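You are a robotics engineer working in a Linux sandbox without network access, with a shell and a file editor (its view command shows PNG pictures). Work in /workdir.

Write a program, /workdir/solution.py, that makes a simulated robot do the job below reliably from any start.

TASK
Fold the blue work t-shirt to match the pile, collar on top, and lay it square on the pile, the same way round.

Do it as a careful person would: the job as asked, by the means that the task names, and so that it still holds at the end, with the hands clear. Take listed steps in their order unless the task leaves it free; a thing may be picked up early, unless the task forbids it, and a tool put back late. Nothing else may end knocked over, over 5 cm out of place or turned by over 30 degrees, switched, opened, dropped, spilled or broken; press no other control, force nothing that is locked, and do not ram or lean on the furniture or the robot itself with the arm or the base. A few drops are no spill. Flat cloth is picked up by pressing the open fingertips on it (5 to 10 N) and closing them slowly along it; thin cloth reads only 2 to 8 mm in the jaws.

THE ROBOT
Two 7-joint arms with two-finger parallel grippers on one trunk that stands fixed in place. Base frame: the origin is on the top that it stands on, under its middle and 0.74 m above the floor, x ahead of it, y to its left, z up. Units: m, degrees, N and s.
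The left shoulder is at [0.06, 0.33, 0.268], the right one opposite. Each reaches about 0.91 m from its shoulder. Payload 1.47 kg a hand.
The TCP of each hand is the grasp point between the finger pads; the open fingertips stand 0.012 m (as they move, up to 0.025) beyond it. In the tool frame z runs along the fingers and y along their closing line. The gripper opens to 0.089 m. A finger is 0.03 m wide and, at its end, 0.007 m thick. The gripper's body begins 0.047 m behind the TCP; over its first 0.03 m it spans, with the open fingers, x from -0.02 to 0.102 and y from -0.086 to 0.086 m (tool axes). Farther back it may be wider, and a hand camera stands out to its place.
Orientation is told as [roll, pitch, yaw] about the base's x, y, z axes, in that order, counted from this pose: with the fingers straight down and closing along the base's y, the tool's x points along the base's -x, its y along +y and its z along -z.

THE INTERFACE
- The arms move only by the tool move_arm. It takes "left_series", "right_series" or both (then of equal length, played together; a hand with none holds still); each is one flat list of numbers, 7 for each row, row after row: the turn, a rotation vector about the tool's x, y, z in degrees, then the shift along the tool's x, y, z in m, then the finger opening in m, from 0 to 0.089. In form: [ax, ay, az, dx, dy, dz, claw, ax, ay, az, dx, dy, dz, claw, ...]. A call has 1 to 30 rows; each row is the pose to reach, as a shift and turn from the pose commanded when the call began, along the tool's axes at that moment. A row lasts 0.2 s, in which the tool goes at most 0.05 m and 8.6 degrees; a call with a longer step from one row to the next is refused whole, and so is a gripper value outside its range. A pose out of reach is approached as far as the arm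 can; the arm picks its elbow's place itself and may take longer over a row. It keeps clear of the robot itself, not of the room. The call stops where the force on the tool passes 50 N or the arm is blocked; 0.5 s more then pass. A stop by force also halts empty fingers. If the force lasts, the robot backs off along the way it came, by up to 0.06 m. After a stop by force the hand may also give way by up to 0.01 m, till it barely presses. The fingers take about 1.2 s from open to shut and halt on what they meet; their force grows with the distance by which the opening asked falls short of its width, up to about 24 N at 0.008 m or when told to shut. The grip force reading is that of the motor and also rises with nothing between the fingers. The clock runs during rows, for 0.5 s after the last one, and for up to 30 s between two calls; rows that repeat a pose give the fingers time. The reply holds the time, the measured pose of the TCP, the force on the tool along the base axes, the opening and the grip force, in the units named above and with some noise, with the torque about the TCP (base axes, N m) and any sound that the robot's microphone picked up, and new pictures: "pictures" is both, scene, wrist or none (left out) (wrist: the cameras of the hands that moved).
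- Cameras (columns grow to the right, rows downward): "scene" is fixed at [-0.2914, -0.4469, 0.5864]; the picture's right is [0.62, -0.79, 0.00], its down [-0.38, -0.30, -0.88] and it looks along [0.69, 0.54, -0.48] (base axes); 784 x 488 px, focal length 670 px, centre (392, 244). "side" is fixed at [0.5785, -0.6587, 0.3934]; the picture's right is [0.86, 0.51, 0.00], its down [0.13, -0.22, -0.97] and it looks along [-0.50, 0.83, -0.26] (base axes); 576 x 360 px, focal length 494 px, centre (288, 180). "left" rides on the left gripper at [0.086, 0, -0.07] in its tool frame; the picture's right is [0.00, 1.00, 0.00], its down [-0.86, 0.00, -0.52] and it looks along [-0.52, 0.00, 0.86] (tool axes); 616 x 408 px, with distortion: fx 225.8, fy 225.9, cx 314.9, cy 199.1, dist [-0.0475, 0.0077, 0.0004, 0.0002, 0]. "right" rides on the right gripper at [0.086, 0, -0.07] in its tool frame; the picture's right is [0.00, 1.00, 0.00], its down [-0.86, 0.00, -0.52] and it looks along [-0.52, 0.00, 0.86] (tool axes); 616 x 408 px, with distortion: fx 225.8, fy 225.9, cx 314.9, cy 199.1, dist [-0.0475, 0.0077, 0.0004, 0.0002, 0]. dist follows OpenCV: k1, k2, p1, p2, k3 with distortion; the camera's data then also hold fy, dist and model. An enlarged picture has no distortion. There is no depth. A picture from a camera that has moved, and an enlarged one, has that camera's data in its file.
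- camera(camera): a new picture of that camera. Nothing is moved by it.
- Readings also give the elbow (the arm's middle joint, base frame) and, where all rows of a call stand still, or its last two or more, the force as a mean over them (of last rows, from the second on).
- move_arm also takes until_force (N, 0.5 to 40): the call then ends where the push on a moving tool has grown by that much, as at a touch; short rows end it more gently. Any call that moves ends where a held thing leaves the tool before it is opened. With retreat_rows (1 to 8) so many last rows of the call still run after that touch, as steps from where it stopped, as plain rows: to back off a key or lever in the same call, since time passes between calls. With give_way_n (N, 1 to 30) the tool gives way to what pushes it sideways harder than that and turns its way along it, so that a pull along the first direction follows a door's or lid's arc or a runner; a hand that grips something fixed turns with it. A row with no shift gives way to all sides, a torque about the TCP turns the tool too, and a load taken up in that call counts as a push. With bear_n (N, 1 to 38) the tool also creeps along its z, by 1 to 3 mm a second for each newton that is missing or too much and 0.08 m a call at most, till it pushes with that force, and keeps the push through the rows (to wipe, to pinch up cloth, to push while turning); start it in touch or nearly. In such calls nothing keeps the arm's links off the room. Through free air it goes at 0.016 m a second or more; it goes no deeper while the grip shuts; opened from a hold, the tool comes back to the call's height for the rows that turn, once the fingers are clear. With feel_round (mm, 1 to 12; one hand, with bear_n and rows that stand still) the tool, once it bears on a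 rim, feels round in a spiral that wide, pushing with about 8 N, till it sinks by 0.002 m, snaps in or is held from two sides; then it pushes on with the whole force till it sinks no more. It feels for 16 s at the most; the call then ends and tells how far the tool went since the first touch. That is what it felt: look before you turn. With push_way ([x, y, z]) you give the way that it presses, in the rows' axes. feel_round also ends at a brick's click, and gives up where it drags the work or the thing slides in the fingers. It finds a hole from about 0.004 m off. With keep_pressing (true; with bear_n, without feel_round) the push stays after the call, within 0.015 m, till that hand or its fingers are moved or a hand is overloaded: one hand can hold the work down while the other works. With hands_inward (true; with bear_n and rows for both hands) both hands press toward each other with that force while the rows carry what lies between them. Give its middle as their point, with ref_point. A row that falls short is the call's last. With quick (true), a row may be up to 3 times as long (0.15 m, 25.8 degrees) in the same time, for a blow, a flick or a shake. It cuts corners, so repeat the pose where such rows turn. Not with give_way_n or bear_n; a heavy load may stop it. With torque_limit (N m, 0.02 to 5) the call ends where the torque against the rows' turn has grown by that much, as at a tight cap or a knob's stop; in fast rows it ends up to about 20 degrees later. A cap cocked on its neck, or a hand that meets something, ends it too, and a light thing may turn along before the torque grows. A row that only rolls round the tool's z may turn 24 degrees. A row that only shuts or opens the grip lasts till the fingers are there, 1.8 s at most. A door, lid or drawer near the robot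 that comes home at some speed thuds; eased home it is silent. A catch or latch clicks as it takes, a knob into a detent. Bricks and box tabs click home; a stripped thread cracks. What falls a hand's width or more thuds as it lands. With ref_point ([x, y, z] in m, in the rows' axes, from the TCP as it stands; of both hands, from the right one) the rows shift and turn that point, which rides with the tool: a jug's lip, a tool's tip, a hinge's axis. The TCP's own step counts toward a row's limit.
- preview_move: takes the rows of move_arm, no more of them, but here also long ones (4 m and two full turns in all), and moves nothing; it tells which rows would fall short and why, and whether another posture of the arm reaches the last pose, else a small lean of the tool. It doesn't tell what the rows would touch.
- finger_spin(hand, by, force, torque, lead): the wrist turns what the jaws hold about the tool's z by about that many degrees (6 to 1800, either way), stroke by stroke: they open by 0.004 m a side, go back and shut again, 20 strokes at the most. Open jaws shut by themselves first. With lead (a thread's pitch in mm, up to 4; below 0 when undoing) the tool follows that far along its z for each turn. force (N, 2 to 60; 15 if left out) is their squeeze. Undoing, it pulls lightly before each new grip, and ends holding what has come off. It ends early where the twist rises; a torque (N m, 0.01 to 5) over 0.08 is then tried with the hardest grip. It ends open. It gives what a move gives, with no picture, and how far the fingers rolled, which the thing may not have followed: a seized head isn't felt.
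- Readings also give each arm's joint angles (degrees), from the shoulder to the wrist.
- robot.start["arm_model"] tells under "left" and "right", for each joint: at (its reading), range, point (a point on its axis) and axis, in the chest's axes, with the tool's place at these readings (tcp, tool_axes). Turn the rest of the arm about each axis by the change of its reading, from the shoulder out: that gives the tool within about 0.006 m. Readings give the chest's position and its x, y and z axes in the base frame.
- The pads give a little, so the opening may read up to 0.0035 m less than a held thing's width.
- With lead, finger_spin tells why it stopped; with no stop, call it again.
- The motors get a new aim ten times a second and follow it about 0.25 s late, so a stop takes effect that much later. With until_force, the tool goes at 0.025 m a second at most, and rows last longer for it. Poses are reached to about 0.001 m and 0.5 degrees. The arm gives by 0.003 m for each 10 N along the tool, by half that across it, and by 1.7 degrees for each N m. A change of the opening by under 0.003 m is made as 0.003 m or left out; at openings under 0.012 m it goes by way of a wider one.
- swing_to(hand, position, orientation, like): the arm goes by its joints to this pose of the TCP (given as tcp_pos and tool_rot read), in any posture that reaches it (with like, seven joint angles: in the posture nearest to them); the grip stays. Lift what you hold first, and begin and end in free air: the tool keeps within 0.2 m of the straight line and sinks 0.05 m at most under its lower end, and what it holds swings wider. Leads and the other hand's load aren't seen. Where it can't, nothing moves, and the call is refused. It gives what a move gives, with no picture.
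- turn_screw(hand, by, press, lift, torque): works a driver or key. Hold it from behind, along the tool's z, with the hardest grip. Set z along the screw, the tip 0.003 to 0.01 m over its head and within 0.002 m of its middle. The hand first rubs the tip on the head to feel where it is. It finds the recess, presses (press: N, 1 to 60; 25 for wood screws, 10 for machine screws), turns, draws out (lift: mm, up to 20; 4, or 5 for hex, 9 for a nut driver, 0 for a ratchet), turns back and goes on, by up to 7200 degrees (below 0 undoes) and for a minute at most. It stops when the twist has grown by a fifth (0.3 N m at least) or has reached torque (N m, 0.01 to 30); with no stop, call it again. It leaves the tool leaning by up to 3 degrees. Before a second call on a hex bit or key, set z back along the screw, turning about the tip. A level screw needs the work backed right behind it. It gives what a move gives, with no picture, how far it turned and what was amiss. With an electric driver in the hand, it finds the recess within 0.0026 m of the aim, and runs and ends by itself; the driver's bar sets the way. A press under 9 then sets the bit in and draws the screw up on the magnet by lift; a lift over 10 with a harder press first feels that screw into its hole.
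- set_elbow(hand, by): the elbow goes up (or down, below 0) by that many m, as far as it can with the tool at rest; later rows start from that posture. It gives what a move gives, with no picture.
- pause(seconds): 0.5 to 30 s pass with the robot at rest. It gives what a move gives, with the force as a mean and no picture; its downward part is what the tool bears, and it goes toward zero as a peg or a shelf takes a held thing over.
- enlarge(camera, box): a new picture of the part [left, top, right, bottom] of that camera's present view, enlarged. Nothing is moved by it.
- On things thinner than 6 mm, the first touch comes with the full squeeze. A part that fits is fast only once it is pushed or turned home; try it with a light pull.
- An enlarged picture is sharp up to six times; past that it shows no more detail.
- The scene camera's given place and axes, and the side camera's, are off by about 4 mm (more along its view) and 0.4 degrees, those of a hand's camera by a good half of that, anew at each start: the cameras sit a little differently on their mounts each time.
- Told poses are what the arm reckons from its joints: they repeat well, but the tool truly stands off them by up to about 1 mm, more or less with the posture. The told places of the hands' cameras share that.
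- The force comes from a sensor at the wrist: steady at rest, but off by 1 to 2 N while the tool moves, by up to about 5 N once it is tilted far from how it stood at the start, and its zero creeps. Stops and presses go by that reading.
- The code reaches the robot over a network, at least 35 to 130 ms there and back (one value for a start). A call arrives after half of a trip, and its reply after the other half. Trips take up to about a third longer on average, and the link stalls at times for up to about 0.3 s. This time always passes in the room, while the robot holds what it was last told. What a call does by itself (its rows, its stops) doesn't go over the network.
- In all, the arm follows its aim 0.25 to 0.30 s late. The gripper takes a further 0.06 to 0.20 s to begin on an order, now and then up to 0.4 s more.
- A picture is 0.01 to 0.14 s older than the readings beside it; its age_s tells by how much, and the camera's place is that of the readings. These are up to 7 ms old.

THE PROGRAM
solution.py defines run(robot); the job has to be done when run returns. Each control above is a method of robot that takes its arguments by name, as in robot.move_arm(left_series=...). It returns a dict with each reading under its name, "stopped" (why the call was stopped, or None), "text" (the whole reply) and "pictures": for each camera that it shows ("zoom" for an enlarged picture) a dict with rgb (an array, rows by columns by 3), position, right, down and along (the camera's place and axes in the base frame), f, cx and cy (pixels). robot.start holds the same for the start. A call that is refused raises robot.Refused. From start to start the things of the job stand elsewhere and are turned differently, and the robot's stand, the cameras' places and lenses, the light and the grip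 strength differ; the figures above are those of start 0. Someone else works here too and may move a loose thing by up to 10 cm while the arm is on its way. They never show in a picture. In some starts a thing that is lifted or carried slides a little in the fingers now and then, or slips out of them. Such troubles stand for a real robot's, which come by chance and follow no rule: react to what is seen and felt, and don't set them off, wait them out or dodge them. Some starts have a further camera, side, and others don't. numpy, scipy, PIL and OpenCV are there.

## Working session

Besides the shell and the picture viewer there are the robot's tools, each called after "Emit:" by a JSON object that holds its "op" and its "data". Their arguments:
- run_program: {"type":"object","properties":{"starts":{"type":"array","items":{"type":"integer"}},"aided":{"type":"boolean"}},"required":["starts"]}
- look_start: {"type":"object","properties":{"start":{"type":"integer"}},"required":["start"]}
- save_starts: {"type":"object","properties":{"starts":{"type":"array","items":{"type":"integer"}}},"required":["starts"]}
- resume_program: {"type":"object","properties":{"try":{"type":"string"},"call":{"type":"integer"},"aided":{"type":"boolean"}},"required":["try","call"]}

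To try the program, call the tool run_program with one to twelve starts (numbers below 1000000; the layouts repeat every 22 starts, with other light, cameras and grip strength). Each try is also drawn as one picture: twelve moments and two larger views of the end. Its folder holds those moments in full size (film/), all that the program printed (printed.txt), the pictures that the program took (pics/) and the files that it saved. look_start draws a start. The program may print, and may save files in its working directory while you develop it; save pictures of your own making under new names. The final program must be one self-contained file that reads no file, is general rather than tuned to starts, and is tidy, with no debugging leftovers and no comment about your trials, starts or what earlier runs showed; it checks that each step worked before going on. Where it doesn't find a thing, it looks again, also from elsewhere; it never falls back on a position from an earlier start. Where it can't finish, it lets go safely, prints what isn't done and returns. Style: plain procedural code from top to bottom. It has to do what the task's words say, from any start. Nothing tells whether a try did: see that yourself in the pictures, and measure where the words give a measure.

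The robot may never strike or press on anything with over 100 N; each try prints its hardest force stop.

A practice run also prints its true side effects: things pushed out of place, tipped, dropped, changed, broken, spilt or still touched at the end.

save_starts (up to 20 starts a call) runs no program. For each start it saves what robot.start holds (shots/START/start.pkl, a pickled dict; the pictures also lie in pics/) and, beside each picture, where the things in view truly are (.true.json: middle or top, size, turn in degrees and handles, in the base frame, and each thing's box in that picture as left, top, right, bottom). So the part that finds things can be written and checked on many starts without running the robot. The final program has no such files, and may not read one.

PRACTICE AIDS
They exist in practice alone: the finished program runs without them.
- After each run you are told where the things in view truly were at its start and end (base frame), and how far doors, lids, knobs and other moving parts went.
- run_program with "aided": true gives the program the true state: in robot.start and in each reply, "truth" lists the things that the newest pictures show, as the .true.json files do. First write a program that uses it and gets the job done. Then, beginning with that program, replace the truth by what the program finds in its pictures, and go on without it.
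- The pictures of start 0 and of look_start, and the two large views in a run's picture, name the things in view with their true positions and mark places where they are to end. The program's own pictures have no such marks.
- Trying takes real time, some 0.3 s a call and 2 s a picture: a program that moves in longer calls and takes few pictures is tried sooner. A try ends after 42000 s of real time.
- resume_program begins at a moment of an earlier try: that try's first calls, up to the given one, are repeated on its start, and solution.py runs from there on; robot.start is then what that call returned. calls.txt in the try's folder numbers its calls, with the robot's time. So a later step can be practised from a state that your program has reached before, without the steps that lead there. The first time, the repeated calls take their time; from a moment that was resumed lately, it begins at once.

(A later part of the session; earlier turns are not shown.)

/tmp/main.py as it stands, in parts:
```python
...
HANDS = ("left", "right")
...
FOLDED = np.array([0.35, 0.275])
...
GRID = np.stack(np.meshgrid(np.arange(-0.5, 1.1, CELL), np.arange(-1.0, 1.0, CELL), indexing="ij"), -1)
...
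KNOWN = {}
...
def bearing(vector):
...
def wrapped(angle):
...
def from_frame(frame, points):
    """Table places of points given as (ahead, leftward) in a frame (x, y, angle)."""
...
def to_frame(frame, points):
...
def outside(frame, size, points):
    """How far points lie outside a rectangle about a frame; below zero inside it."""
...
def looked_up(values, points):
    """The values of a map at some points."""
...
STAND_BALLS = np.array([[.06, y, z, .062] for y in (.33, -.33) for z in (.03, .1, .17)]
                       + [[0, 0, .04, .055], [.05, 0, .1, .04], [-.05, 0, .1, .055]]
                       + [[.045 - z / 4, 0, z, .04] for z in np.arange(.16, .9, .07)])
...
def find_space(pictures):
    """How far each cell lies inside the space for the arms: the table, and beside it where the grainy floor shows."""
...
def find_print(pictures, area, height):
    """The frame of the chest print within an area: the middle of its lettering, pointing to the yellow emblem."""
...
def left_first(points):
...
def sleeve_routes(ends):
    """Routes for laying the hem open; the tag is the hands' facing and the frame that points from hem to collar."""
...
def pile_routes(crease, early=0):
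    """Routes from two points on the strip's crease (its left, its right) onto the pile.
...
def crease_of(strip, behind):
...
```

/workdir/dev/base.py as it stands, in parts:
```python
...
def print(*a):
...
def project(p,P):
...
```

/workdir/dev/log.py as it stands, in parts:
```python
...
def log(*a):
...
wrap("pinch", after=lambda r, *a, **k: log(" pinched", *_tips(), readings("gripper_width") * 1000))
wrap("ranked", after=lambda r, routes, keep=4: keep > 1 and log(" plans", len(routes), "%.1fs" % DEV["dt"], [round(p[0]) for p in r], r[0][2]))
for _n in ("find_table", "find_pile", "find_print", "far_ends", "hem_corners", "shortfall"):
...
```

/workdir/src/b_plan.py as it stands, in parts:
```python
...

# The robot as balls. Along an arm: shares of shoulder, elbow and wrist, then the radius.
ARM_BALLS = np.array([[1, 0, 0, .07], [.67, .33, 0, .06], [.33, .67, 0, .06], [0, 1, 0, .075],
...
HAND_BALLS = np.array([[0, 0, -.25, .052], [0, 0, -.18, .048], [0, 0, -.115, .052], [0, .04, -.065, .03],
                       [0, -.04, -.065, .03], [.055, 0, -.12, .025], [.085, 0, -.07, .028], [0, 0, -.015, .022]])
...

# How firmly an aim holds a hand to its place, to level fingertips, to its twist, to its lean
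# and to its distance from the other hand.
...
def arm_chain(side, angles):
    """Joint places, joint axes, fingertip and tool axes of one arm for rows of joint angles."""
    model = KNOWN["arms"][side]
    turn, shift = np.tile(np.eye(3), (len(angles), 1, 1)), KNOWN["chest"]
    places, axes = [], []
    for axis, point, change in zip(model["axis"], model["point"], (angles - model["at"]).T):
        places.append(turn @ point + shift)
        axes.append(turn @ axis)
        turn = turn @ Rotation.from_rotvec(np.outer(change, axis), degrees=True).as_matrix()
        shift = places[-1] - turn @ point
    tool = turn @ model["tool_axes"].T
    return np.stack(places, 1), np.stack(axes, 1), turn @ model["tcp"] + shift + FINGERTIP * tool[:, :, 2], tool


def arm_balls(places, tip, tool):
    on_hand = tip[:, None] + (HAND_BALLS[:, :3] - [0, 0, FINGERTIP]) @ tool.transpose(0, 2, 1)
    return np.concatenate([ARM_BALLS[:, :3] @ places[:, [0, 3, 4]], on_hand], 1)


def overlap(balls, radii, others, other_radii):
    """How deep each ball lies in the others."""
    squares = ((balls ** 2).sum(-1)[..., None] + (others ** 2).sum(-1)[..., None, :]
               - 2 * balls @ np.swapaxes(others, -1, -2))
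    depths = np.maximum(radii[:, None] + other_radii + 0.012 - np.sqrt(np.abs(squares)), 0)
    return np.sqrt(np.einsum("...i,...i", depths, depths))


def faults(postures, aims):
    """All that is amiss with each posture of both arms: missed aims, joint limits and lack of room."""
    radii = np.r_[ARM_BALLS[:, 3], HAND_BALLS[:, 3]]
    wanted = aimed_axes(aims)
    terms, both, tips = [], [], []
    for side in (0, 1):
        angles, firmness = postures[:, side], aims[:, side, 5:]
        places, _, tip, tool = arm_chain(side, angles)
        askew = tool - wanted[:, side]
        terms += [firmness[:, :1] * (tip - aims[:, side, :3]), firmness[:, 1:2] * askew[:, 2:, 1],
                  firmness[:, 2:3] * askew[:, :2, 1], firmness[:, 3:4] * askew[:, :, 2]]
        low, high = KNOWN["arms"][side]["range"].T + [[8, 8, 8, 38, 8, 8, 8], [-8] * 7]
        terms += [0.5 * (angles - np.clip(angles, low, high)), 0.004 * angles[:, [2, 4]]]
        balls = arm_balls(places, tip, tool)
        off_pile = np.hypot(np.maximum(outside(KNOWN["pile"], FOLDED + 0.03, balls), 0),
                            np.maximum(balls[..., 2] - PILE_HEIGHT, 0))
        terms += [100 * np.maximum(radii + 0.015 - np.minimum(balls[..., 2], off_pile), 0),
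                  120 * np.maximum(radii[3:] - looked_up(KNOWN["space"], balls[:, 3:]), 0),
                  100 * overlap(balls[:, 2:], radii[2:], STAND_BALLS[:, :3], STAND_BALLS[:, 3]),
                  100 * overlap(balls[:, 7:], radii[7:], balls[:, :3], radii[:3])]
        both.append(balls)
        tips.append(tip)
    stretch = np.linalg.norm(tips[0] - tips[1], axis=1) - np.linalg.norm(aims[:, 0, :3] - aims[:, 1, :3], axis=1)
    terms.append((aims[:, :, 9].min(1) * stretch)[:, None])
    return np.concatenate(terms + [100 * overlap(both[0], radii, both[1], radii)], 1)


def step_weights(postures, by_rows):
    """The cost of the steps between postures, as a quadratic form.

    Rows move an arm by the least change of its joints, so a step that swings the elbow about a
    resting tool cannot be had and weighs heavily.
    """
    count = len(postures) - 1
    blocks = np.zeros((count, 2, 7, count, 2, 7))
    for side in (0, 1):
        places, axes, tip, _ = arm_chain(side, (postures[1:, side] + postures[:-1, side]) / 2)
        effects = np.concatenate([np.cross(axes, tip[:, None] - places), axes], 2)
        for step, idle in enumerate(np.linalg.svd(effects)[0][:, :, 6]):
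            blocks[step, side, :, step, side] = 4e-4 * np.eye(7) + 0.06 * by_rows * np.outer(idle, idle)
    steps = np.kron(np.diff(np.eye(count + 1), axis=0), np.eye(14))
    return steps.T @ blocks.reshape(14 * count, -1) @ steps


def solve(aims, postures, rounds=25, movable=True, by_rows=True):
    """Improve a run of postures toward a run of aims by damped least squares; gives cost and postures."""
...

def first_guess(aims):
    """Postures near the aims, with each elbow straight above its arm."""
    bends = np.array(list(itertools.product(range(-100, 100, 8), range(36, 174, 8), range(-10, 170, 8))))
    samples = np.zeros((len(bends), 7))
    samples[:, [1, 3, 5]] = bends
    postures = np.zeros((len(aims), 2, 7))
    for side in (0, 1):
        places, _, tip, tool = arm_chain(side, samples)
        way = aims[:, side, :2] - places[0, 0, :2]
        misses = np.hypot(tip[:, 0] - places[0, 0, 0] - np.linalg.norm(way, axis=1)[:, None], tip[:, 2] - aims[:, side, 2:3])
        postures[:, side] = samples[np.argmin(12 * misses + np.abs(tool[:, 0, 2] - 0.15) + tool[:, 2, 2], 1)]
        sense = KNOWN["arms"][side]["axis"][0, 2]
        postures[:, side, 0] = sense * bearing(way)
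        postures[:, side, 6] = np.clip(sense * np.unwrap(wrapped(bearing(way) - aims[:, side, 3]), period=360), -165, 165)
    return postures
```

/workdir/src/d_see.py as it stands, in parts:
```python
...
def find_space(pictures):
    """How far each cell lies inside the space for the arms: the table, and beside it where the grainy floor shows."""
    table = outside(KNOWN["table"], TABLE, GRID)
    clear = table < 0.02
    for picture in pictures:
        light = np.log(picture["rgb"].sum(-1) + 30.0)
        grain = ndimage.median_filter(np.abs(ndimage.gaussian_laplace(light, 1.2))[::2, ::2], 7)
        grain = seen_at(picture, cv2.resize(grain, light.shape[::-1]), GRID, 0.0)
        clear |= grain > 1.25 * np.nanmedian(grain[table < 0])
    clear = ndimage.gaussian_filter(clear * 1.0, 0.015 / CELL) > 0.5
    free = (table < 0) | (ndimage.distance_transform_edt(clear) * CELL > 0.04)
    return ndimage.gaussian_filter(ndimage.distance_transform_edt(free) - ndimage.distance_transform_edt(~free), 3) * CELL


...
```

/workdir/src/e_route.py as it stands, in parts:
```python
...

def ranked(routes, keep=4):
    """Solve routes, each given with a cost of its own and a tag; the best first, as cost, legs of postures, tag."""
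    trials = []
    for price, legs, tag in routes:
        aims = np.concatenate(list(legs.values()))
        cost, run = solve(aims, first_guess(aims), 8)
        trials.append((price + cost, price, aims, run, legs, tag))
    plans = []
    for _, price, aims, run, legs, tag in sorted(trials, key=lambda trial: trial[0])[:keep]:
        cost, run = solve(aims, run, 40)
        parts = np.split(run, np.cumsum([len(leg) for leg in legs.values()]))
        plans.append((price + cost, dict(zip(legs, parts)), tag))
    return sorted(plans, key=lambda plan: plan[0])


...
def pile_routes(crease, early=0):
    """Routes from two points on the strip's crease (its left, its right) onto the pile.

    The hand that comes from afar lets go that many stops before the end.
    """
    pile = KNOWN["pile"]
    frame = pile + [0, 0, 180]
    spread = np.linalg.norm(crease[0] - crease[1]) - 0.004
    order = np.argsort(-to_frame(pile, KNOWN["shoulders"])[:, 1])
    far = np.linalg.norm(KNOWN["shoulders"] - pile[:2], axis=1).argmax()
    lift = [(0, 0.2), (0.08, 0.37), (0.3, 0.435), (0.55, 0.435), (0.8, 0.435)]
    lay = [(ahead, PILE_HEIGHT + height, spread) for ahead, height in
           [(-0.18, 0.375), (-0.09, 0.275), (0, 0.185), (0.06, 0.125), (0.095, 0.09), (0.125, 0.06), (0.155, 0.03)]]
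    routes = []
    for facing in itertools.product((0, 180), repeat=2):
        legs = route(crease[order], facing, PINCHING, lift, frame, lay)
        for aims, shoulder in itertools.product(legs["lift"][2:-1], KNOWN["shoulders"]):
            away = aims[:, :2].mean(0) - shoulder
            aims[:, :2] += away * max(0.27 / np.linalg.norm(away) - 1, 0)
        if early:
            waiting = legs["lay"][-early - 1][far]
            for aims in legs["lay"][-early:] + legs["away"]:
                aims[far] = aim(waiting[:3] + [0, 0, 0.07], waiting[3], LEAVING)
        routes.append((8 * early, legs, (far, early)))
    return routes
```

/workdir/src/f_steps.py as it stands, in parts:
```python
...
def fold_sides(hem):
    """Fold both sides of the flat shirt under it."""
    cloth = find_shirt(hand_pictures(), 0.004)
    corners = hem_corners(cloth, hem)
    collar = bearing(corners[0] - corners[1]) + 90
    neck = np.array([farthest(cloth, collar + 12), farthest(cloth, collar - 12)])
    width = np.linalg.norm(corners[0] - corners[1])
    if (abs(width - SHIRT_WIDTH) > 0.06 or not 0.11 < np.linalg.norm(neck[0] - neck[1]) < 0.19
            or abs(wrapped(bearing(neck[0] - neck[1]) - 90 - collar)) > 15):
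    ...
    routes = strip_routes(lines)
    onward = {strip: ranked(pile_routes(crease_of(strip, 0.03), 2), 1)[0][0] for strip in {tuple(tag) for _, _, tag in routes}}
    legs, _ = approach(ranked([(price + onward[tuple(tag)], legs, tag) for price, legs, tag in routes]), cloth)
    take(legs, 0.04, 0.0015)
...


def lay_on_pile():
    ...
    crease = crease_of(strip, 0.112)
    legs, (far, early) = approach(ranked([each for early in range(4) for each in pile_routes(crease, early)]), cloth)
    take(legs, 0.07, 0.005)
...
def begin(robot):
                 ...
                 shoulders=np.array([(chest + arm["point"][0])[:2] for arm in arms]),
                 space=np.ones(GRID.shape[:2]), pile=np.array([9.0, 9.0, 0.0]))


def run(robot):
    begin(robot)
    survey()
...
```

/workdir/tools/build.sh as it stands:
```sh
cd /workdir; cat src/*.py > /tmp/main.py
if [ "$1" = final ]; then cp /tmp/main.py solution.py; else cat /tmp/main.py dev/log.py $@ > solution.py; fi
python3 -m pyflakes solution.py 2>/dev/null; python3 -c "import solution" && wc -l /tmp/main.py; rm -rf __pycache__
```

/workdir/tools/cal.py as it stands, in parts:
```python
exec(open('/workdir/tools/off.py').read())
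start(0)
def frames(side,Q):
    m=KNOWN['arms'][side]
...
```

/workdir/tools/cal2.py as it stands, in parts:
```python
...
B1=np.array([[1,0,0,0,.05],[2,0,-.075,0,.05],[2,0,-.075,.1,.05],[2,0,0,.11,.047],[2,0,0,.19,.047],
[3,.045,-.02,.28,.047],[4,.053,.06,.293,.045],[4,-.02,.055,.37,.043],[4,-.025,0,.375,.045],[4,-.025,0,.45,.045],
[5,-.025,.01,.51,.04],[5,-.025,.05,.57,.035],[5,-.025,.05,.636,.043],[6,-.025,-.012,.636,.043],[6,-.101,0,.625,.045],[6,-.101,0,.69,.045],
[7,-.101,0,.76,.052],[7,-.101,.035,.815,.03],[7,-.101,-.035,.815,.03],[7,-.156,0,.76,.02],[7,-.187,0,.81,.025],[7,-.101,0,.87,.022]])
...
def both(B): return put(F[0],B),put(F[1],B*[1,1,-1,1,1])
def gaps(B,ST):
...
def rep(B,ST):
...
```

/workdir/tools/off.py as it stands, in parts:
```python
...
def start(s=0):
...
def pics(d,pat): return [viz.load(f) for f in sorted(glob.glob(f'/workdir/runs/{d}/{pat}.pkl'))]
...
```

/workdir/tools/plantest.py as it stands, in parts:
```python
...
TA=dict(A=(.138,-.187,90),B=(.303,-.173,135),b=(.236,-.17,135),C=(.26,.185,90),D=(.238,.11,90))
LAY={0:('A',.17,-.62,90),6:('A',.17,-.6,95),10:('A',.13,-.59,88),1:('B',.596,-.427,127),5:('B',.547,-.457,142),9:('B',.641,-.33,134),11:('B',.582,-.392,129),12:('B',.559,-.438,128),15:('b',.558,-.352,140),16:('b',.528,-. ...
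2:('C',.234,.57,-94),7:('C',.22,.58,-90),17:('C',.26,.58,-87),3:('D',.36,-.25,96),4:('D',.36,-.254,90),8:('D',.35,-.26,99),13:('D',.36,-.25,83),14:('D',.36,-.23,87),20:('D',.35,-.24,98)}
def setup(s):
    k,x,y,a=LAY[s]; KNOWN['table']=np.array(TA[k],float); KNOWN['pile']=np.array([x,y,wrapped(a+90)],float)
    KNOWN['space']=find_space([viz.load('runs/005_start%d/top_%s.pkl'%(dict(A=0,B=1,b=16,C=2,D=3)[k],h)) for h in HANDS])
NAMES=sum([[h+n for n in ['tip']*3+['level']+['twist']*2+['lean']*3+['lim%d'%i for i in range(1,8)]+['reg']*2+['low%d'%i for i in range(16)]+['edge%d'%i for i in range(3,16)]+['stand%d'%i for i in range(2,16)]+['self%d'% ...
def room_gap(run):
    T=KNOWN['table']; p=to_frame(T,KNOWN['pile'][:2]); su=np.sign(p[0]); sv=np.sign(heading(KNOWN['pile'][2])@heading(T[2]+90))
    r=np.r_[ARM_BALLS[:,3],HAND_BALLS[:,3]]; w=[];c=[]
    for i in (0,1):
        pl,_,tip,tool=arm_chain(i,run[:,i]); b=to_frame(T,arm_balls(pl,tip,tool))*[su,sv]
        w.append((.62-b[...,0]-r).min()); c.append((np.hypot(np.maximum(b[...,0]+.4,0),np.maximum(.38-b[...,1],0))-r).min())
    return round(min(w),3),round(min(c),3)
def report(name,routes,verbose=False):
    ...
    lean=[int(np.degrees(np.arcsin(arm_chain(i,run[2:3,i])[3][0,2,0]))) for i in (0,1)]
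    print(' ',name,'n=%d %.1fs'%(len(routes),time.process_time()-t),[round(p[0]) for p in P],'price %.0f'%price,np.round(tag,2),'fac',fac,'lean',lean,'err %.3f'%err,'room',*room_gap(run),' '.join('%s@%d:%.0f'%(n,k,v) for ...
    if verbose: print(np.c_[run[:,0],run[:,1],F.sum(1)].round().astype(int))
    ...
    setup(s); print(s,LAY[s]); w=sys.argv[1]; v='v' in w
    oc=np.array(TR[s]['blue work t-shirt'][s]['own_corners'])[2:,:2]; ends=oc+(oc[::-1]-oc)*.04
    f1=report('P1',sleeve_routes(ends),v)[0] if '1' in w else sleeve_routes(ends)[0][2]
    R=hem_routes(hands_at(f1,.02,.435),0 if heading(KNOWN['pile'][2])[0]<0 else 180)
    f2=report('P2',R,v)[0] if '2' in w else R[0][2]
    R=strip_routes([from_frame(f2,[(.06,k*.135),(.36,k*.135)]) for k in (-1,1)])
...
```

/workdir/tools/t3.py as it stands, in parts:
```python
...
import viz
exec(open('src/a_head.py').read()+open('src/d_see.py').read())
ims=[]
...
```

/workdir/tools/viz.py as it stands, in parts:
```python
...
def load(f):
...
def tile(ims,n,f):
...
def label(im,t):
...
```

```bash
cd /workdir && cat > /tmp/t.py <<'E'
exec(open('/workdir/tools/cal2.py').read())
from scipy.optimize import least_squares
# dedupe
keep=np.r_[True,np.abs(np.diff(Q,axis=0)).max((1,2))>4]; aa,bb=gaps(B1,STAND_BALLS)
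keep&=(np.minimum(aa.min((1,2)),bb.min((1,2)))<.07)
Q,side,kind=Q[keep],side[keep],kind[keep]; F=[frames(i,Q[:,i]) for i in (0,1)]
def un(x):
    B=B1.copy(); B[:,1:]+=x[3:].reshape(-1,4)
    ST=np.r_[STAND_BALLS[:9],[[.045+x[0]-z*(.25+x[1]),0,z,.04+x[2]] for z in np.arange(.16,.9,.04)]]
    return B,ST
def res(x):
    aa,bb=gaps(*un(x)); a=aa.min((1,2)); b=bb.min((1,2))
    return np.r_[a[kind=='arm'],b[kind=='body'],np.minimum(a[kind!='arm'],0),np.minimum(b[kind!='body'],0),x[3:]*.7]
r=least_squares(res,np.zeros(3+4*len(B1)),loss='soft_l1',f_scale=.008,max_nfev=12,diff_step=None)
B,ST=un(r.x); print(r.x[:3]); print(B); rep(B,ST)
E
time python3 /tmp/t.py
```

```text
[-0.027 -0.01  -0.018]
[[ 1.     0.012  0.015  0.003  0.058]
 [ 2.    -0.    -0.067  0.004  0.066]
 [ 2.     0.01  -0.072  0.101  0.065]
 [ 2.     0.006  0.003  0.107  0.054]
 [ 2.    -0.     0.     0.19   0.047]
 [ 3.     0.047 -0.031  0.296  0.055]
 [ 4.     0.049  0.075  0.286  0.055]
 [ 4.    -0.018  0.062  0.369  0.057]
 [ 4.    -0.03  -0.002  0.372  0.055]
 [ 4.    -0.017 -0.002  0.443  0.053]
 [ 5.    -0.026  0.009  0.506  0.04 ]
 [ 5.    -0.027  0.055  0.563  0.034]
 [ 5.    -0.026  0.047  0.631  0.046]
 [ 6.    -0.026 -0.013  0.635  0.047]
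 [ 6.    -0.1    0.001  0.632  0.043]
 [ 6.    -0.1   -0.002  0.698  0.043]
 [ 7.    -0.097  0.002  0.77   0.05 ]
 [ 7.    -0.106  0.029  0.819  0.029]
 [ 7.    -0.103 -0.033  0.822  0.026]
 [ 7.    -0.149 -0.001  0.763  0.009]
 [ 7.    -0.193  0.001  0.806  0.014]
 [ 7.    -0.1   -0.001  0.889  0.02 ]]
arm 245 [-0.01  -0.008 -0.004 -0.002  0.001  0.003  0.006  0.011]
    (1, 7) 12 [-0.002 -0.001  0.     0.002  0.01 ]
    (2, 7) 33 [-0.01  -0.002  0.001  0.004  0.014]
    (3, 6) 1 [-0.007 -0.007 -0.007 -0.007 -0.007]
    (3, 7) 17 [-0.006 -0.001  0.001  0.002  0.007]
    (4, 6) 17 [-0.005 -0.004 -0.001  0.001  0.013]
    (4, 7) 25 [-0.004 -0.002  0.001  0.003  0.018]
    (5, 5) 1 [-0.001 -0.001 -0.001 -0.001 -0.001]
    (5, 6) 19 [-0.009 -0.004 -0.001  0.001  0.005]
    (5, 7) 17 [-0.008 -0.001  0.002  0.005  0.009]
    (6, 6) 16 [-0.007 -0.001  0.001  0.002  0.006]
    (6, 7) 67 [-0.007 -0.001  0.001  0.003  0.012]
    (7, 7) 20 [-0.009 -0.003 -0.001  0.004  0.011]
body 104 [-0.01  -0.008 -0.005 -0.003 -0.     0.003  0.008  0.055]
    (3, 'post') 1 [-0.003 -0.003 -0.003 -0.003 -0.003]
    (4, 'post') 16 [-0.007 -0.004 -0.002  0.008  0.056]
    (5, 'post') 1 [0.005 0.005 0.005 0.005 0.005]
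    (5, 'self') 3 [-0.     0.001  0.001  0.004  0.007]
    (6, 'post') 8 [-0.005 -0.004 -0.003  0.001  0.061]
    (7, 'base') 1 [0.006 0.006 0.006 0.006 0.006]
    (7, 'post') 24 [-0.007 -0.002 -0.     0.004  0.042]
    (7, 'self') 50 [-0.01  -0.003 -0.     0.002  0.058]
free 157 [-0.006 -0.004 -0.001  0.011  0.038  0.115  0.202  0.378]
free 157 [-0.008 -0.002  0.011  0.045  0.094  0.158  0.22   0.259]
hit 45 [-0.009 -0.008 -0.004 -0.002 -0.     0.004  0.008  0.011]
hit 45 [0.009 0.014 0.041 0.119 0.191 0.234 0.252 0.26 ]
real	0m26.228s
user	0m25.917s
sys	0m0.194s
```

```bash
cd /workdir && python3 - <<'E'
import re
s=open('src/b_plan.py').read()
a=s.index('# The robot as balls.'); b=s.index('# How firmly')
s=s[:a]+'''# The robot as balls. Those of the left arm: the joint they ride on, their place from it
# with all joints at zero, and their radius. The right arm is its mirror image.
ARM_BALLS = np.array([
    [0, .005, .012, 0, .057], [1, 0, -.07, 0, .064], [1, .005, -.07, .1, .064], [1, 0, 0, .11, .053],
    [1, 0, 0, .19, .05], [2, .047, -.028, 0, .055], [3, 0, .072, -.005, .056], [3, -.071, .062, .076, .057],
    [3, -.08, 0, .08, .055], [3, -.075, 0, .15, .051], [4, 0, .01, -.13, .042], [4, 0, .053, -.07, .036],
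    [4, 0, .048, 0, .047], [5, 0, -.013, 0, .047], [5, -.076, 0, -.005, .045], [5, -.076, 0, .06, .045],
    [6, 0, 0, .035, .05], [6, 0, .035, .087, .03], [6, 0, -.035, .087, .03], [6, -.05, 0, .03, .015],
    [6, -.088, 0, .075, .022], [6, 0, 0, .14, .02]])
RIDES_ON, RADII = ARM_BALLS[:, 0].astype(int), ARM_BALLS[:, 4]
STAND_BALLS = np.array([[.06, y, z, .062] for y in (.33, -.33) for z in (.03, .1, .17)]
                       + [[0, 0, .04, .055], [.05, 0, .1, .04], [-.05, 0, .1, .055]]
                       + [[.018 - .24 * z, 0, z, .027] for z in np.arange(.16, .85, .05)]
                       + [[-.18, y, .85, .05] for y in (.045, -.045)])

'''+s[b:]
s=s.replace('''    """Joint places, joint axes, fingertip and tool axes of one arm for rows of joint angles."""''','''    """Joint places, the links' turns, fingertip and tool axes of one arm for rows of joint angles."""''')
s=s.replace('''    places, axes = [], []
''','''    places, turns = [], []
''').replace('''        axes.append(turn @ axis)
''','').replace('''        shift = places[-1] - turn @ point
''','''        turns.append(turn)
        shift = places[-1] - turn @ point
''').replace('np.stack(places, 1), np.stack(axes, 1), turn','np.stack(places, 1), np.stack(turns, 1), turn')
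a=s.index('def arm_balls'); b=s.index('def overlap')
s=s[:a]+s[b:]
s=s.replace('other_radii + 0.012','other_radii + 0.018')
s=s.replace('''    radii = np.r_[ARM_BALLS[:, 3], HAND_BALLS[:, 3]]
''','')
s=s.replace('places, _, tip, tool = arm_chain(side, angles)','places, turns, tip, tool = arm_chain(side, angles)')
s=s.replace('balls = arm_balls(places, tip, tool)','balls = places[:, RIDES_ON] + np.einsum("nbij,bj->nbi", turns[:, RIDES_ON], KNOWN["arms"][side]["balls"])')
a=s.index('        terms += [100 * np.maximum(radii'); b=s.index('        both.append')
s=s[:a]+'''        terms += [100 * np.maximum(RADII + 0.015 - np.minimum(balls[..., 2], off_pile), 0),
                  150 * np.maximum(RADII[4:] - looked_up(KNOWN["space"], balls[:, 4:]), 0),
                  150 * overlap(balls[:, 4:], RADII[4:], STAND_BALLS[:, :3], STAND_BALLS[:, 3]),
                  150 * overlap(balls[:, 11:], RADII[11:], balls[:, :5], RADII[:5])]
'''+s[b:]
s=s.replace('100 * overlap(both[0], radii, both[1], radii)','150 * overlap(both[0], RADII, both[1], RADII)')
s=s.replace('''        places, axes, tip, _ = arm_chain(side, (postures[1:, side] + postures[:-1, side]) / 2)
''','''        places, turns, tip, _ = arm_chain(side, (postures[1:, side] + postures[:-1, side]) / 2)
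        axes = np.einsum("nkij,kj->nki", turns, KNOWN["arms"][side]["axis"])
''')
open('src/b_plan.py','w').write(s)
s=open('src/f_steps.py').read()
s=s.replace('''pile=np.array([9.0, 9.0, 0.0]))
''','''pile=np.array([9.0, 9.0, 0.0]))
    for side, mirror in enumerate((1, -1)):
        upright = arm_chain(side, np.zeros((1, 7)))[1][0, RIDES_ON]
        arms[side]["balls"] = np.einsum("bji,bj->bi", upright, ARM_BALLS[:, 1:4] * [1, mirror, 1])
''')
open('src/f_steps.py','w').write(s)
s=open('src/d_see.py').read()
s=s.replace('''    """How far each cell lies inside the space for the arms: the table, and beside it where the grainy floor shows."""''','''    """How far each cell lies inside the space for the arms: the table, the robot's place and where grainy floor shows."""''')
s=s.replace('''    free = (table < 0) | (ndimage''','''    own = np.all(np.abs(GRID) < (0.22, 0.46), -1)
    free = (table < 0) | own | (ndimage''')
open('src/d_see.py','w').write(s)
s=open('tools/plantest.py').read()
a=s.index("TA=dict")
s="exec(open('/workdir/tools/off.py').read())\nTR=pickle.load(open('dev/truth.pkl','rb')); start(0)\n"+s[a:]
s=s.replace("LAY={0:('A',.17,-.62,90),6:('A',.17,-.6,95),10:('A',.13,-.59,88)","LAY={0:('A',.188,-.59,87),6:('A',.192,-.576,84),10:('A',.142,-.569,91)")
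s=s.replace("[viz.load('runs/005_start%d/top_%s.pkl'%(dict(A=0,B=1,b=16,C=2,D=3)[k],h)) for h in HANDS]","pics('015_start%d'%dict(A=0,B=5,b=16,C=2,D=3)[k],'s00[1-4]_*')")
s=s.replace("range(16)","range(22)").replace("range(3,16)","range(4,22)").replace("range(2,16)","range(4,22)").replace("range(7,16)","range(11,22)")
s=s.replace("r=np.r_[ARM_BALLS[:,3],HAND_BALLS[:,3]]; w=[];c=[]","r=RADII; w=[];c=[]; BB=[]; st=[]").replace("pl,_,tip,tool=arm_chain(i,run[:,i]); b=to_frame(T,arm_balls(pl,tip,tool))*[su,sv]","b3=balls_of(i,fine(run)[:,i]); BB.append(b3); b=to_frame(T,b3)*[su,sv]; st+=[gap(b3[:,4:],r[4:],STAND_BALLS[None,:,:3],STAND_BALLS[:,3]),gap(b3[:,11:],r[11:],b3[:,:5],r[:5])]")
s=s.replace("return round(min(w),3),round(min(c),3)","return round(min(w),3),round(min(c),3),'body',round(min(st),3),'arms',round(gap(BB[0],r,BB[1],r),3)")
s=s.replace("def room_gap","""def balls_of(i,q):
    pl,tu,_,_=arm_chain(i,q); return pl[:,RIDES_ON]+np.einsum('nbij,bj->nbi',tu[:,RIDES_ON],KNOWN['arms'][i]['balls'])
def fine(run): return np.concatenate([run[:-1]+t*np.diff(run,axis=0) for t in (0,.25,.5,.75,1)])
def gap(a,ra,b,rb): return (np.linalg.norm(a[:,:,None]-b[:,None],axis=-1)-ra[:,None]-rb).min()
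def room_gap""")
s=s.replace("np.round(tag,2)","str(tag)").replace("if '1' in w else sleeve_routes(ends)[0][2]\n","if '1' in w else sleeve_routes(ends)[0][2]\n    f1=f1[1]\n").replace("ends=oc+(oc[::-1]-oc)*.04","ends=left_first(oc+(oc[::-1]-oc)*.04)")
open('tools/plantest.py','w').write(s)
E
(python3 tools/plantest.py 34 0,6,10,5,7 > /tmp/o1 &  python3 tools/plantest.py 1234 15,3,9 > /tmp/o2; wait); cat /tmp/o1 /tmp/o2
```

```text
0 ('A', 0.188, -0.59, 87)
  P3 n=24 8.0s [15, 15, 17, 17] price 4 [ 0.328 -0.106 90.   ] fac [-180. -180.] lean [-3, -3] err 0.001 room 0.287 0.16 body 0.063 arms 0.056 Rlevel@11:1
  P4 90 n=4 3.6s [19, 112, 149, 160] price 0 (np.int64(0), 0) fac [0. 0.] lean [-11, -8] err 0.001 room 0.071 0.163 body 0.014 arms 0.003 Llean@14:5
  P4 -90 n=4 3.6s [20, 41, 58, 157] price 0 (np.int64(0), 0) fac [0. 0.] lean [-2, 9] err 0.001 room 0.086 0.171 body 0.073 arms 0.009 Llean@13:5 Ltwist@14:2 Llean@13:2
6 ('A', 0.192, -0.576, 84)
  P3 n=24 6.9s [15, 15, 21, 21] price 5 [  0.328   0.092 270.   ] fac [0. 0.] lean [-4, 0] err 0.000 room 0.165 0.077 body 0.062 arms 0.043 
  P4 -90 n=4 3.7s [48, 54, 54, 136] price 0 (np.int64(0), 0) fac [-180. -180.] lean [-6, -9] err 0.004 room 0.034 0.158 body 0.02 arms -0.066 Ltwist@8:8 Llean@8:4 Llevel@8:3 Ltwist@8:2 Llean@8:2
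  P4 90 n=4 3.7s [99, 129, 156, 187] price 0 (np.int64(0), 0) fac [0. 0.] lean [-12, -14] err 0.005 room 0.046 0.156 body 0.014 arms -0.07 Ltwist@8:16 Llevel@8:8 Rtwist@7:6 Rlevel@8:4 Llean@14:4
10 ('A', 0.142, -0.569, 91)
  P3 n=24 8.7s [15, 15, 21, 21] price 5 [  0.328   0.092 270.   ] fac [0. 0.] lean [-4, 0] err 0.000 room 0.165 0.077 body 0.062 arms 0.043 
  P4 -90 n=4 5.0s [37, 39, 77, 174] price 0 (np.int64(0), 0) fac [   0. -180.] lean [6, -5] err 0.002 room 0.018 0.158 body 0.041 arms -0.067 Llean@8:4 Ltwist@8:2 Llean@8:2 Llevel@8:2
  P4 90 n=4 4.7s [103, 120, 175, 203] price 0 (np.int64(0), 0) fac [0. 0.] lean [-14, -12] err 0.006 room 0.017 0.156 body 0.013 arms -0.067 Ltwist@8:13 Ltwist@9:9 Llevel@8:8 Rtwist@7:6 Rlevel@8:4
5 ('B', 0.547, -0.457, 142)
  P3 n=16 6.0s [22, 23, 23, 25] price 8 [  0.316   0.02  130.   ] fac [-180. -180.] lean [0, -3] err 0.000 room 0.319 0.236 body 0.031 arms -0.006 Llean@8:2 Llean@8:1
  P4 130 n=4 5.1s [91, 167, 197, 223] price 0 (np.int64(0), 0) fac [0. 0.] lean [-6, 1] err 0.027 room 0.132 0.166 body 0.1 arms 0.004 Ltip@8:28 Ltwist@8:14 Ltwist@9:7 Rtip@8:5 Rtip@8:5
  P4 -50 n=4 5.1s [65, 65, 66, 81] price 0 (np.int64(0), 0) fac [-180. -180.] lean [2, -13] err 0.027 room 0.063 0.227 body 0.096 arms 0.016 Ltip@8:27 Rtip@8:5 Rtip@8:5 Ltwist@8:4 Llim4@8:2
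7 ('C', 0.22, 0.58, -90)
  P3 n=32 10.6s [12, 13, 13, 13] price 2 [ 0.406  0.074 85.   ] fac [0. 0.] lean [-3, -2] err 0.000 room 0.298 0.051 body 0.091 arms 0.001 
  P4 85 n=4 5.2s [130, 145, 156, 201] price 0 (np.int64(1), 0) fac [-180. -180.] lean [-8, -10] err 0.008 room 0.037 0.117 body -0.033 arms -0.068 Rtwist@14:43 Rtwist@14:24 Rlevel@14:10 Rstand20@14:10 Rstand5@14:4
  P4 85 n=4 5.1s [38, 117, 124, 128] price 16 (np.int64(1), 2) fac [-180. -180.] lean [-7, -10] err 0.002 room 0.101 0.166 body 0.021 arms 0.002 Rlean@8:4 Rlevel@12:3 Rlean@8:1
  P4 -95 n=4 4.9s [49, 55, 78, 83] price 0 (np.int64(1), 0) fac [0. 0.] lean [-11, 0] err 0.003 room 0.03 0.204 body -0.031 arms -0.071 Rlevel@14:10 Rtwist@14:6 Rlean@8:4 Rtwist@14:3 Rlean@8:2
  P4 -95 n=4 5.0s [32, 42, 48, 53] price 16 (np.int64(1), 2) fac [0. 0.] lean [-8, 0] err 0.002 room 0.04 0.276 body 0.065 arms 0.011 Rlean@8:3 Rlevel@12:2
15 ('b', 0.558, -0.352, 140)
  P1 n=18 6.6s [36, 38, 38, 39] price 22 ((0, -90), array([  0.394,   0.092, 220.   ])) fac [  0. -90.] lean [16, -2] err 0.000 room 0.349 0.284 body 0.021 arms 0.228 
  P2 n=4 3.6s [28, 29, 31, 33] price 14 [ 0.166 -0.124 45.   ] fac [135.  45.] lean [-15, 2] err 0.000 room 0.371 0.282 body 0.022 arms 0.197 Llean@2:2
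  P3 n=16 6.3s [38, 39, 51, 67] price 23 [  0.286   0.038 130.   ] fac [   0. -180.] lean [-1, -2] err 0.001 room 0.319 0.287 body 0.013 arms 0.003 Llean@10:2 Llean@10:1
  P4 130 n=4 5.5s [20, 109, 137, 191] price 0 (np.int64(0), 0) fac [0. 0.] lean [-8, -4] err 0.000 room 0.136 0.254 body 0.018 arms -0.006 Llean@8:2 Llean@8:2 Lreg@0:1 Ltwist@8:1 Ltwist@8:1
  P4 -50 n=4 6.0s [9, 9, 9, 27] price 0 (np.int64(0), 0) fac [0. 0.] lean [-2, 13] err 0.000 room 0.133 0.291 body 0.038 arms 0.015 
3 ('D', 0.36, -0.25, 96)
  P1 n=18 6.9s [6, 6, 7, 7] price 1 ((0, 0), array([  0.178,   0.344, -15.   ])) fac [0. 0.] lean [-3, -3] err 0.000 room 0.05 0.134 body 0.1 arms 0.068 
  P2 n=12 5.7s [14, 14, 16, 17] price 2 [  0.154   0.314 -10.   ] fac [ 45. 135.] lean [-1, 4] err 0.000 room 0.087 0.144 body 0.029 arms 0.008 
  P3 n=32 9.1s [7, 7, 8, 8] price 1 [   0.322    0.302 -115.   ] fac [-180.    0.] lean [3, -1] err 0.000 room 0.018 0.138 body 0.082 arms 0.018 
  P4 -115 n=4 4.1s [9, 10, 15, 47] price 0 (np.int64(0), 0) fac [   0. -180.] lean [9, 0] err 0.000 room 0.048 0.051 body 0.065 arms 0.009 
  P4 65 n=4 4.7s [97, 113, 205, 220] price 0 (np.int64(0), 0) fac [-180.    0.] lean [34, -13] err 0.002 room 0.017 0.06 body 0.043 arms -0.007 Llean@10:7 Llean@9:6 Ltwist@7:6 Llevel@8:6 Llean@2:5
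9 ('B', 0.641, -0.33, 134)
  P1 n=18 6.6s [21, 23, 23, 25] price 9 ((180, -90), array([  0.406,  -0.226, 180.   ])) fac [-180.  -90.] lean [-17, -2] err 0.000 room 0.247 0.092 body 0.013 arms 0.099 Llean@1:2
  P2 n=8 4.8s [16, 18, 20, 20] price 5 [ 0.196 -0.136 45.   ] fac [135.  45.] lean [2, 2] err 0.000 room 0.3 0.184 body 0.069 arms 0.182 
  P3 n=32 9.1s [20, 20, 20, 20] price 10 [  0.262  -0.214 -85.   ] fac [   0. -180.] lean [0, 3] err 0.000 room 0.202 0.102 body 0.018 arms 0.119 
  P4 -85 n=4 3.9s [8, 9, 10, 17] price 0 (np.int64(0), 0) fac [-180. -180.] lean [0, -8] err 0.000 room 0.087 0.206 body 0.068 arms 0.011 Llean@8:1 Llean@8:1
  P4 95 n=4 4.4s [18, 25, 128, 254] price 0 (np.int64(0), 0) fac [0. 0.] lean [-20, -18] err 0.000 room 0.154 0.061 body 0.017 arms -0.005 Llean@2:3 Llean@8:2 Rlean@2:2
```

```bash
cd /workdir && python3 - <<'E'
s=open('src/b_plan.py').read()
s=s.replace('''def first_guess(aims):
    """Postures near the aims, with each elbow straight above its arm."""''','''def first_guess(aims, swivels=(0, 0)):
    """Postures near the aims, with each elbow straight above its arm or swivelled outward by an angle."""''')
s=s.replace('''-165, 165)
    return postures
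''','''-165, 165)
        if swivels[side]:
            places = arm_chain(side, postures[:, side])[0]
            line = places[:, 4] - places[:, 0]
            swivel = sense * swivels[side] * line / np.linalg.norm(line, axis=1)[:, None]
            upper_arm = Rotation.from_euler("ZYZ", postures[:, side, :3] * [sense, 1, 1], degrees=True)
            angles = (Rotation.from_rotvec(swivel, degrees=True) * upper_arm).as_euler("ZYZ", degrees=True)
            postures[:, side, :3] = wrapped(angles * [sense, -1, sense] + [180, 0, 180])
            postures[:, side, 4] = -swivels[side]
    return postures


def halved(run):
    """A run of aims or postures with a further one in the middle of each step."""
    return np.insert(run, range(1, len(run)), (run[1:] + run[:-1]) / 2, 0)


def crowding(run):
    """The worst lack of room anywhere along a run of postures."""
    run = halved(halved(run))
    return (faults(run, np.zeros((len(run), 2, 10))) ** 2).sum(1).max()
''')
open('src/b_plan.py','w').write(s)
E
cat > /tmp/t.py <<'E'
__name__='x'
exec(open('/workdir/tools/plantest.py').read())
for s in map(int,sys.argv[1].split(',')):
    setup(s)
    KNOWN['space']=find_space(pics('015_start%d'%s,'s00[1-5]_*'))
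    for f in ([.328,-.106,90],[.328,-.106,270],[.328,.092,270]):
      for _,legs,tag in pile_routes(crease_of(np.array(f),.03)):
        aims=np.concatenate(list(legs.values())); aims[...,3]=np.unwrap(aims[...,3],axis=0,period=360); o=[]
        for sw in (0,70):
            c0,run=solve(aims,first_guess(aims,(0,sw)),8)
            c,run=solve(aims,run,30)
            o+=['|',round(c0),round(c),round(crowding(run)),*room_gap(run)]
        print(s,f,(aims[2,:,3]-bearing(aims[2,0,:2]-aims[2,1,:2])).round(),*o,flush=True)
E
(python3 /tmp/t.py 6 > /tmp/o1 & python3 /tmp/t.py 10 > /tmp/o2; wait); cat /tmp/o1 /tmp/o2
```

```text
6 [0.328, -0.106, 90] [0. 0.] | 127 71 478 0.058 0.155 body -0.005 arms -0.074 | 55 17 4 0.019 0.166 body 0.065 arms 0.007
6 [0.328, -0.106, 90] [  0. 180.] | 404 191 1903 0.086 0.154 body -0.065 arms -0.067 | 229 131 163 0.079 0.171 body 0.048 arms -0.048
6 [0.328, -0.106, 90] [180.   0.] | 178 161 543 0.028 0.151 body 0.008 arms -0.07 | 60 24 10 0.017 0.168 body 0.047 arms -0.003
6 [0.328, -0.106, 90] [180. 180.] | 460 166 456 0.056 0.169 body -0.031 arms -0.055 | 453 217 447 0.09 0.169 body 0.065 arms -0.053
6 [0.328, -0.106, 270] [0. 0.] | 71 52 714 0.037 0.162 body 0.02 arms -0.084 | 90 24 1 0.019 0.173 body 0.072 arms 0.014
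6 [0.328, -0.106, 270] [  0. 180.] | 67 48 556 0.032 0.168 body 0.047 arms -0.071 | 35 24 1 0.019 0.173 body 0.072 arms 0.014
6 [0.328, -0.106, 270] [180.   0.] | 147 140 637 0.044 0.153 body 0.013 arms -0.064 | 130 112 43 0.035 0.168 body 0.066 arms -0.021
6 [0.328, -0.106, 270] [180. 180.] | 56 42 549 0.031 0.159 body 0.02 arms -0.067 | 19 15 0 0.018 0.168 body 0.069 arms 0.017
6 [0.328, 0.092, 270] [0. 0.] | 78 58 702 0.037 0.09 body 0.017 arms -0.081 | 277 117 1325 -0.052 0.067 body -0.01 arms 0.012
6 [0.328, 0.092, 270] [  0. 180.] | 77 54 554 0.032 0.119 body 0.05 arms -0.072 | 303 115 1662 -0.051 0.092 body -0.009 arms 0.004
6 [0.328, 0.092, 270] [180.   0.] | 192 98 674 0.038 0.156 body 0.017 arms -0.08 | 436 127 2908 -0.034 0.073 body -0.055 arms -0.01
6 [0.328, 0.092, 270] [180. 180.] | 57 48 579 0.03 0.158 body 0.023 arms -0.071 | 155 109 1946 -0.058 0.039 body -0.028 arms 0.012
10 [0.328, -0.106, 90] [0. 0.] | 116 70 677 0.016 0.155 body -0.004 arms -0.073 | 47 19 15 0.035 0.15 body 0.018 arms -0.007
10 [0.328, -0.106, 90] [  0. 180.] | 426 185 497 -0.004 0.168 body -0.017 arms -0.07 | 313 161 16 0.096 0.169 body 0.04 arms -0.005
10 [0.328, -0.106, 90] [180.   0.] | 176 147 532 0.013 0.15 body 0.014 arms -0.056 | 67 25 31 0.02 0.157 body 0.037 arms -0.019
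10 [0.328, -0.106, 90] [180. 180.] | 444 174 620 -0.015 0.168 body -0.026 arms -0.072 | 412 223 98 0.092 0.168 body 0.048 arms -0.034
10 [0.328, -0.106, 270] [0. 0.] | 50 32 577 0.017 0.168 body 0.047 arms -0.071 | 48 21 35 0.035 0.169 body 0.042 arms -0.021
10 [0.328, -0.106, 270] [  0. 180.] | 67 30 519 0.015 0.168 body 0.044 arms -0.062 | 36 20 34 0.032 0.169 body 0.043 arms -0.021
10 [0.328, -0.106, 270] [180.   0.] | 143 126 564 0.012 0.154 body 0.014 arms -0.07 | 97 69 50 0.02 0.161 body 0.044 arms -0.027
10 [0.328, -0.106, 270] [180. 180.] | 72 27 532 0.015 0.156 body 0.018 arms -0.069 | 17 14 0 0.029 0.16 body 0.042 arms 0.018
10 [0.328, 0.092, 270] [0. 0.] | 54 40 570 0.019 0.157 body 0.043 arms -0.07 | 225 110 1453 -0.051 0.086 body -0.012 arms -0.021
10 [0.328, 0.092, 270] [  0. 180.] | 60 38 531 0.016 0.165 body 0.032 arms -0.068 | 406 111 1689 -0.053 0.088 body -0.011 arms -0.021
10 [0.328, 0.092, 270] [180.   0.] | 150 141 512 0.016 0.109 body 0.009 arms -0.064 | 177 136 3262 -0.034 0.01 body -0.037 arms -0.002
10 [0.328, 0.092, 270] [180. 180.] | 81 34 514 0.016 0.157 body 0.018 arms -0.078 | 156 116 1766 -0.058 0.061 body -0.027 arms -0.01
```

```bash
cd /workdir && python3 - <<'E'
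s=open('src/b_plan.py').read()
s=s.replace('''            postures[:, side, :3] = wrapped(angles * [sense, -1, sense] + [180, 0, 180])
''','''            postures[:, side, :3] = (angles * [sense, -1, sense] + [270, 180, 90]) % 360 - [90, 180, 270]
''')
open('src/b_plan.py','w').write(s)
s=open('src/e_route.py').read()
s=s.replace('def ranked(routes, keep=4):','def ranked(routes, keep=4, swivels=((0, 0),)):')
s=s.replace('''    for price, legs, tag in routes:
        aims = np.concatenate(list(legs.values()))
        cost, run = solve(aims, first_guess(aims), 8)
        trials.append((price + cost, price''','''    for (price, legs, tag), swivel in itertools.product(routes, swivels):
        aims = np.concatenate(list(legs.values()))
        cost, run = solve(aims, first_guess(aims, swivel), 8)
        trials.append((price + cost + crowding(run) / 10, price''')
s=s.replace('plans.append((price + cost, dict','plans.append((price + cost + crowding(run) / 3, dict')
s=s.replace('lift = [(0, 0.2), (0.08, 0.37), (0.3, 0.435), (0.55, 0.435), (0.8, 0.435)]','lift = [(0, 0.2), (0.08, 0.37), (0.28, 0.435), (0.48, 0.435), (0.67, 0.435), (0.84, 0.435)]')
s=s.rstrip('\n')+'''


def pile_plans(crease, earlies, keep):
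    near = np.linalg.norm(KNOWN["shoulders"] - KNOWN["pile"][:2], axis=1).argmin()
    return ranked([each for early in earlies for each in pile_routes(crease, early)], keep, [(0, 0), 70 * np.eye(2)[near]])


'''
open('src/e_route.py','w').write(s)
s=open('src/f_steps.py').read()
s=s.replace('ranked(pile_routes(crease_of(strip, 0.03), 2), 1)','pile_plans(crease_of(strip, 0.03), [2], 1)')
s=s.replace('ranked([each for early in range(4) for each in pile_routes(crease, early)])','pile_plans(crease, range(4), 6)')
open('src/f_steps.py','w').write(s)
s=open('dev/log.py').read()
s=s.replace('lambda r, routes, keep=4:','lambda r, routes, keep=4, swivels=0:')
open('dev/log.py','w').write(s)
E
cat > /tmp/t.py <<'E'
exec(open('/workdir/tools/off.py').read())
T={6:(.192,-.576,84),10:(.142,-.569,91),2:(.225,.575,-95),17:(.251,.57,-85),5:(.547,-.457,142),9:(.641,-.33,134),15:(.558,-.352,140),16:(.528,-.394,124)}
ims=[]
for s,(x,y,a) in T.items():
    start(s); f=np.array([x,y,a+90.]); p=pics(f'015_start{s}','s005*')[0]; z=pics(f'015_start{s}','s006*')[0]
    L=find_print([p],outside(f,FOLDED,GRID)<-.03,.06); Z=find_print([z],outside(f,FOLDED,GRID)<-.03,.06)
    print(s,to_frame(f,L),round(wrapped(L[2]-f[2]),1),to_frame(f,Z),round(wrapped(Z[2]-f[2]),1),'cam',to_frame(f,p['position']),p['position'][2].round(3))
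    U=np.stack(np.meshgrid(np.arange(.25,-.25,-.001),np.arange(.2,-.2,-.001),indexing='ij'),-1)
    u,v=viz.project(z,np.dstack([from_frame(f,U),np.full(U.shape[:2],.055)])); im=cv2.remap(z['rgb'],np.float32(u-.5),np.float32(v-.5),1)
    cv2.rectangle(im,(200-143,250-186),(200+143,250+186),(255,0,0),1); ims.append(viz.label(im,s))
viz.tile(ims,4,'view/b.jpg')
E
python3 /tmp/t.py
```

```text
6 [-0.072  0.   ] 0.0 [-0.072  0.   ] -0.0 cam [-0.016 -0.01 ] 0.584
10 [-0.069  0.001] -0.8 [-0.069  0.001] -0.9 cam [-0.007 -0.007] 0.584
2 [-0.072 -0.001] -0.4 [-0.072 -0.001] -0.5 cam [-0.001 -0.01 ] 0.582
17 [-0.072  0.002] -0.3 [-0.072  0.002] -0.4 cam [-0.003 -0.007] 0.582
5 [-0.072 -0.   ] 0.3 [-0.072 -0.   ] 0.3 cam [-0.007 -0.005] 0.584
9 [-0.074 -0.   ] -0.5 [-0.073  0.   ] -0.3 cam [-0.002 -0.006] 0.584
15 [-0.073 -0.   ] -0.3 [-0.072 -0.001] -0.4 cam [-0.003 -0.006] 0.584
16 [-0.071  0.001] 0.1 [-0.071  0.001] 0.1 cam [-0.002 -0.005] 0.584
```

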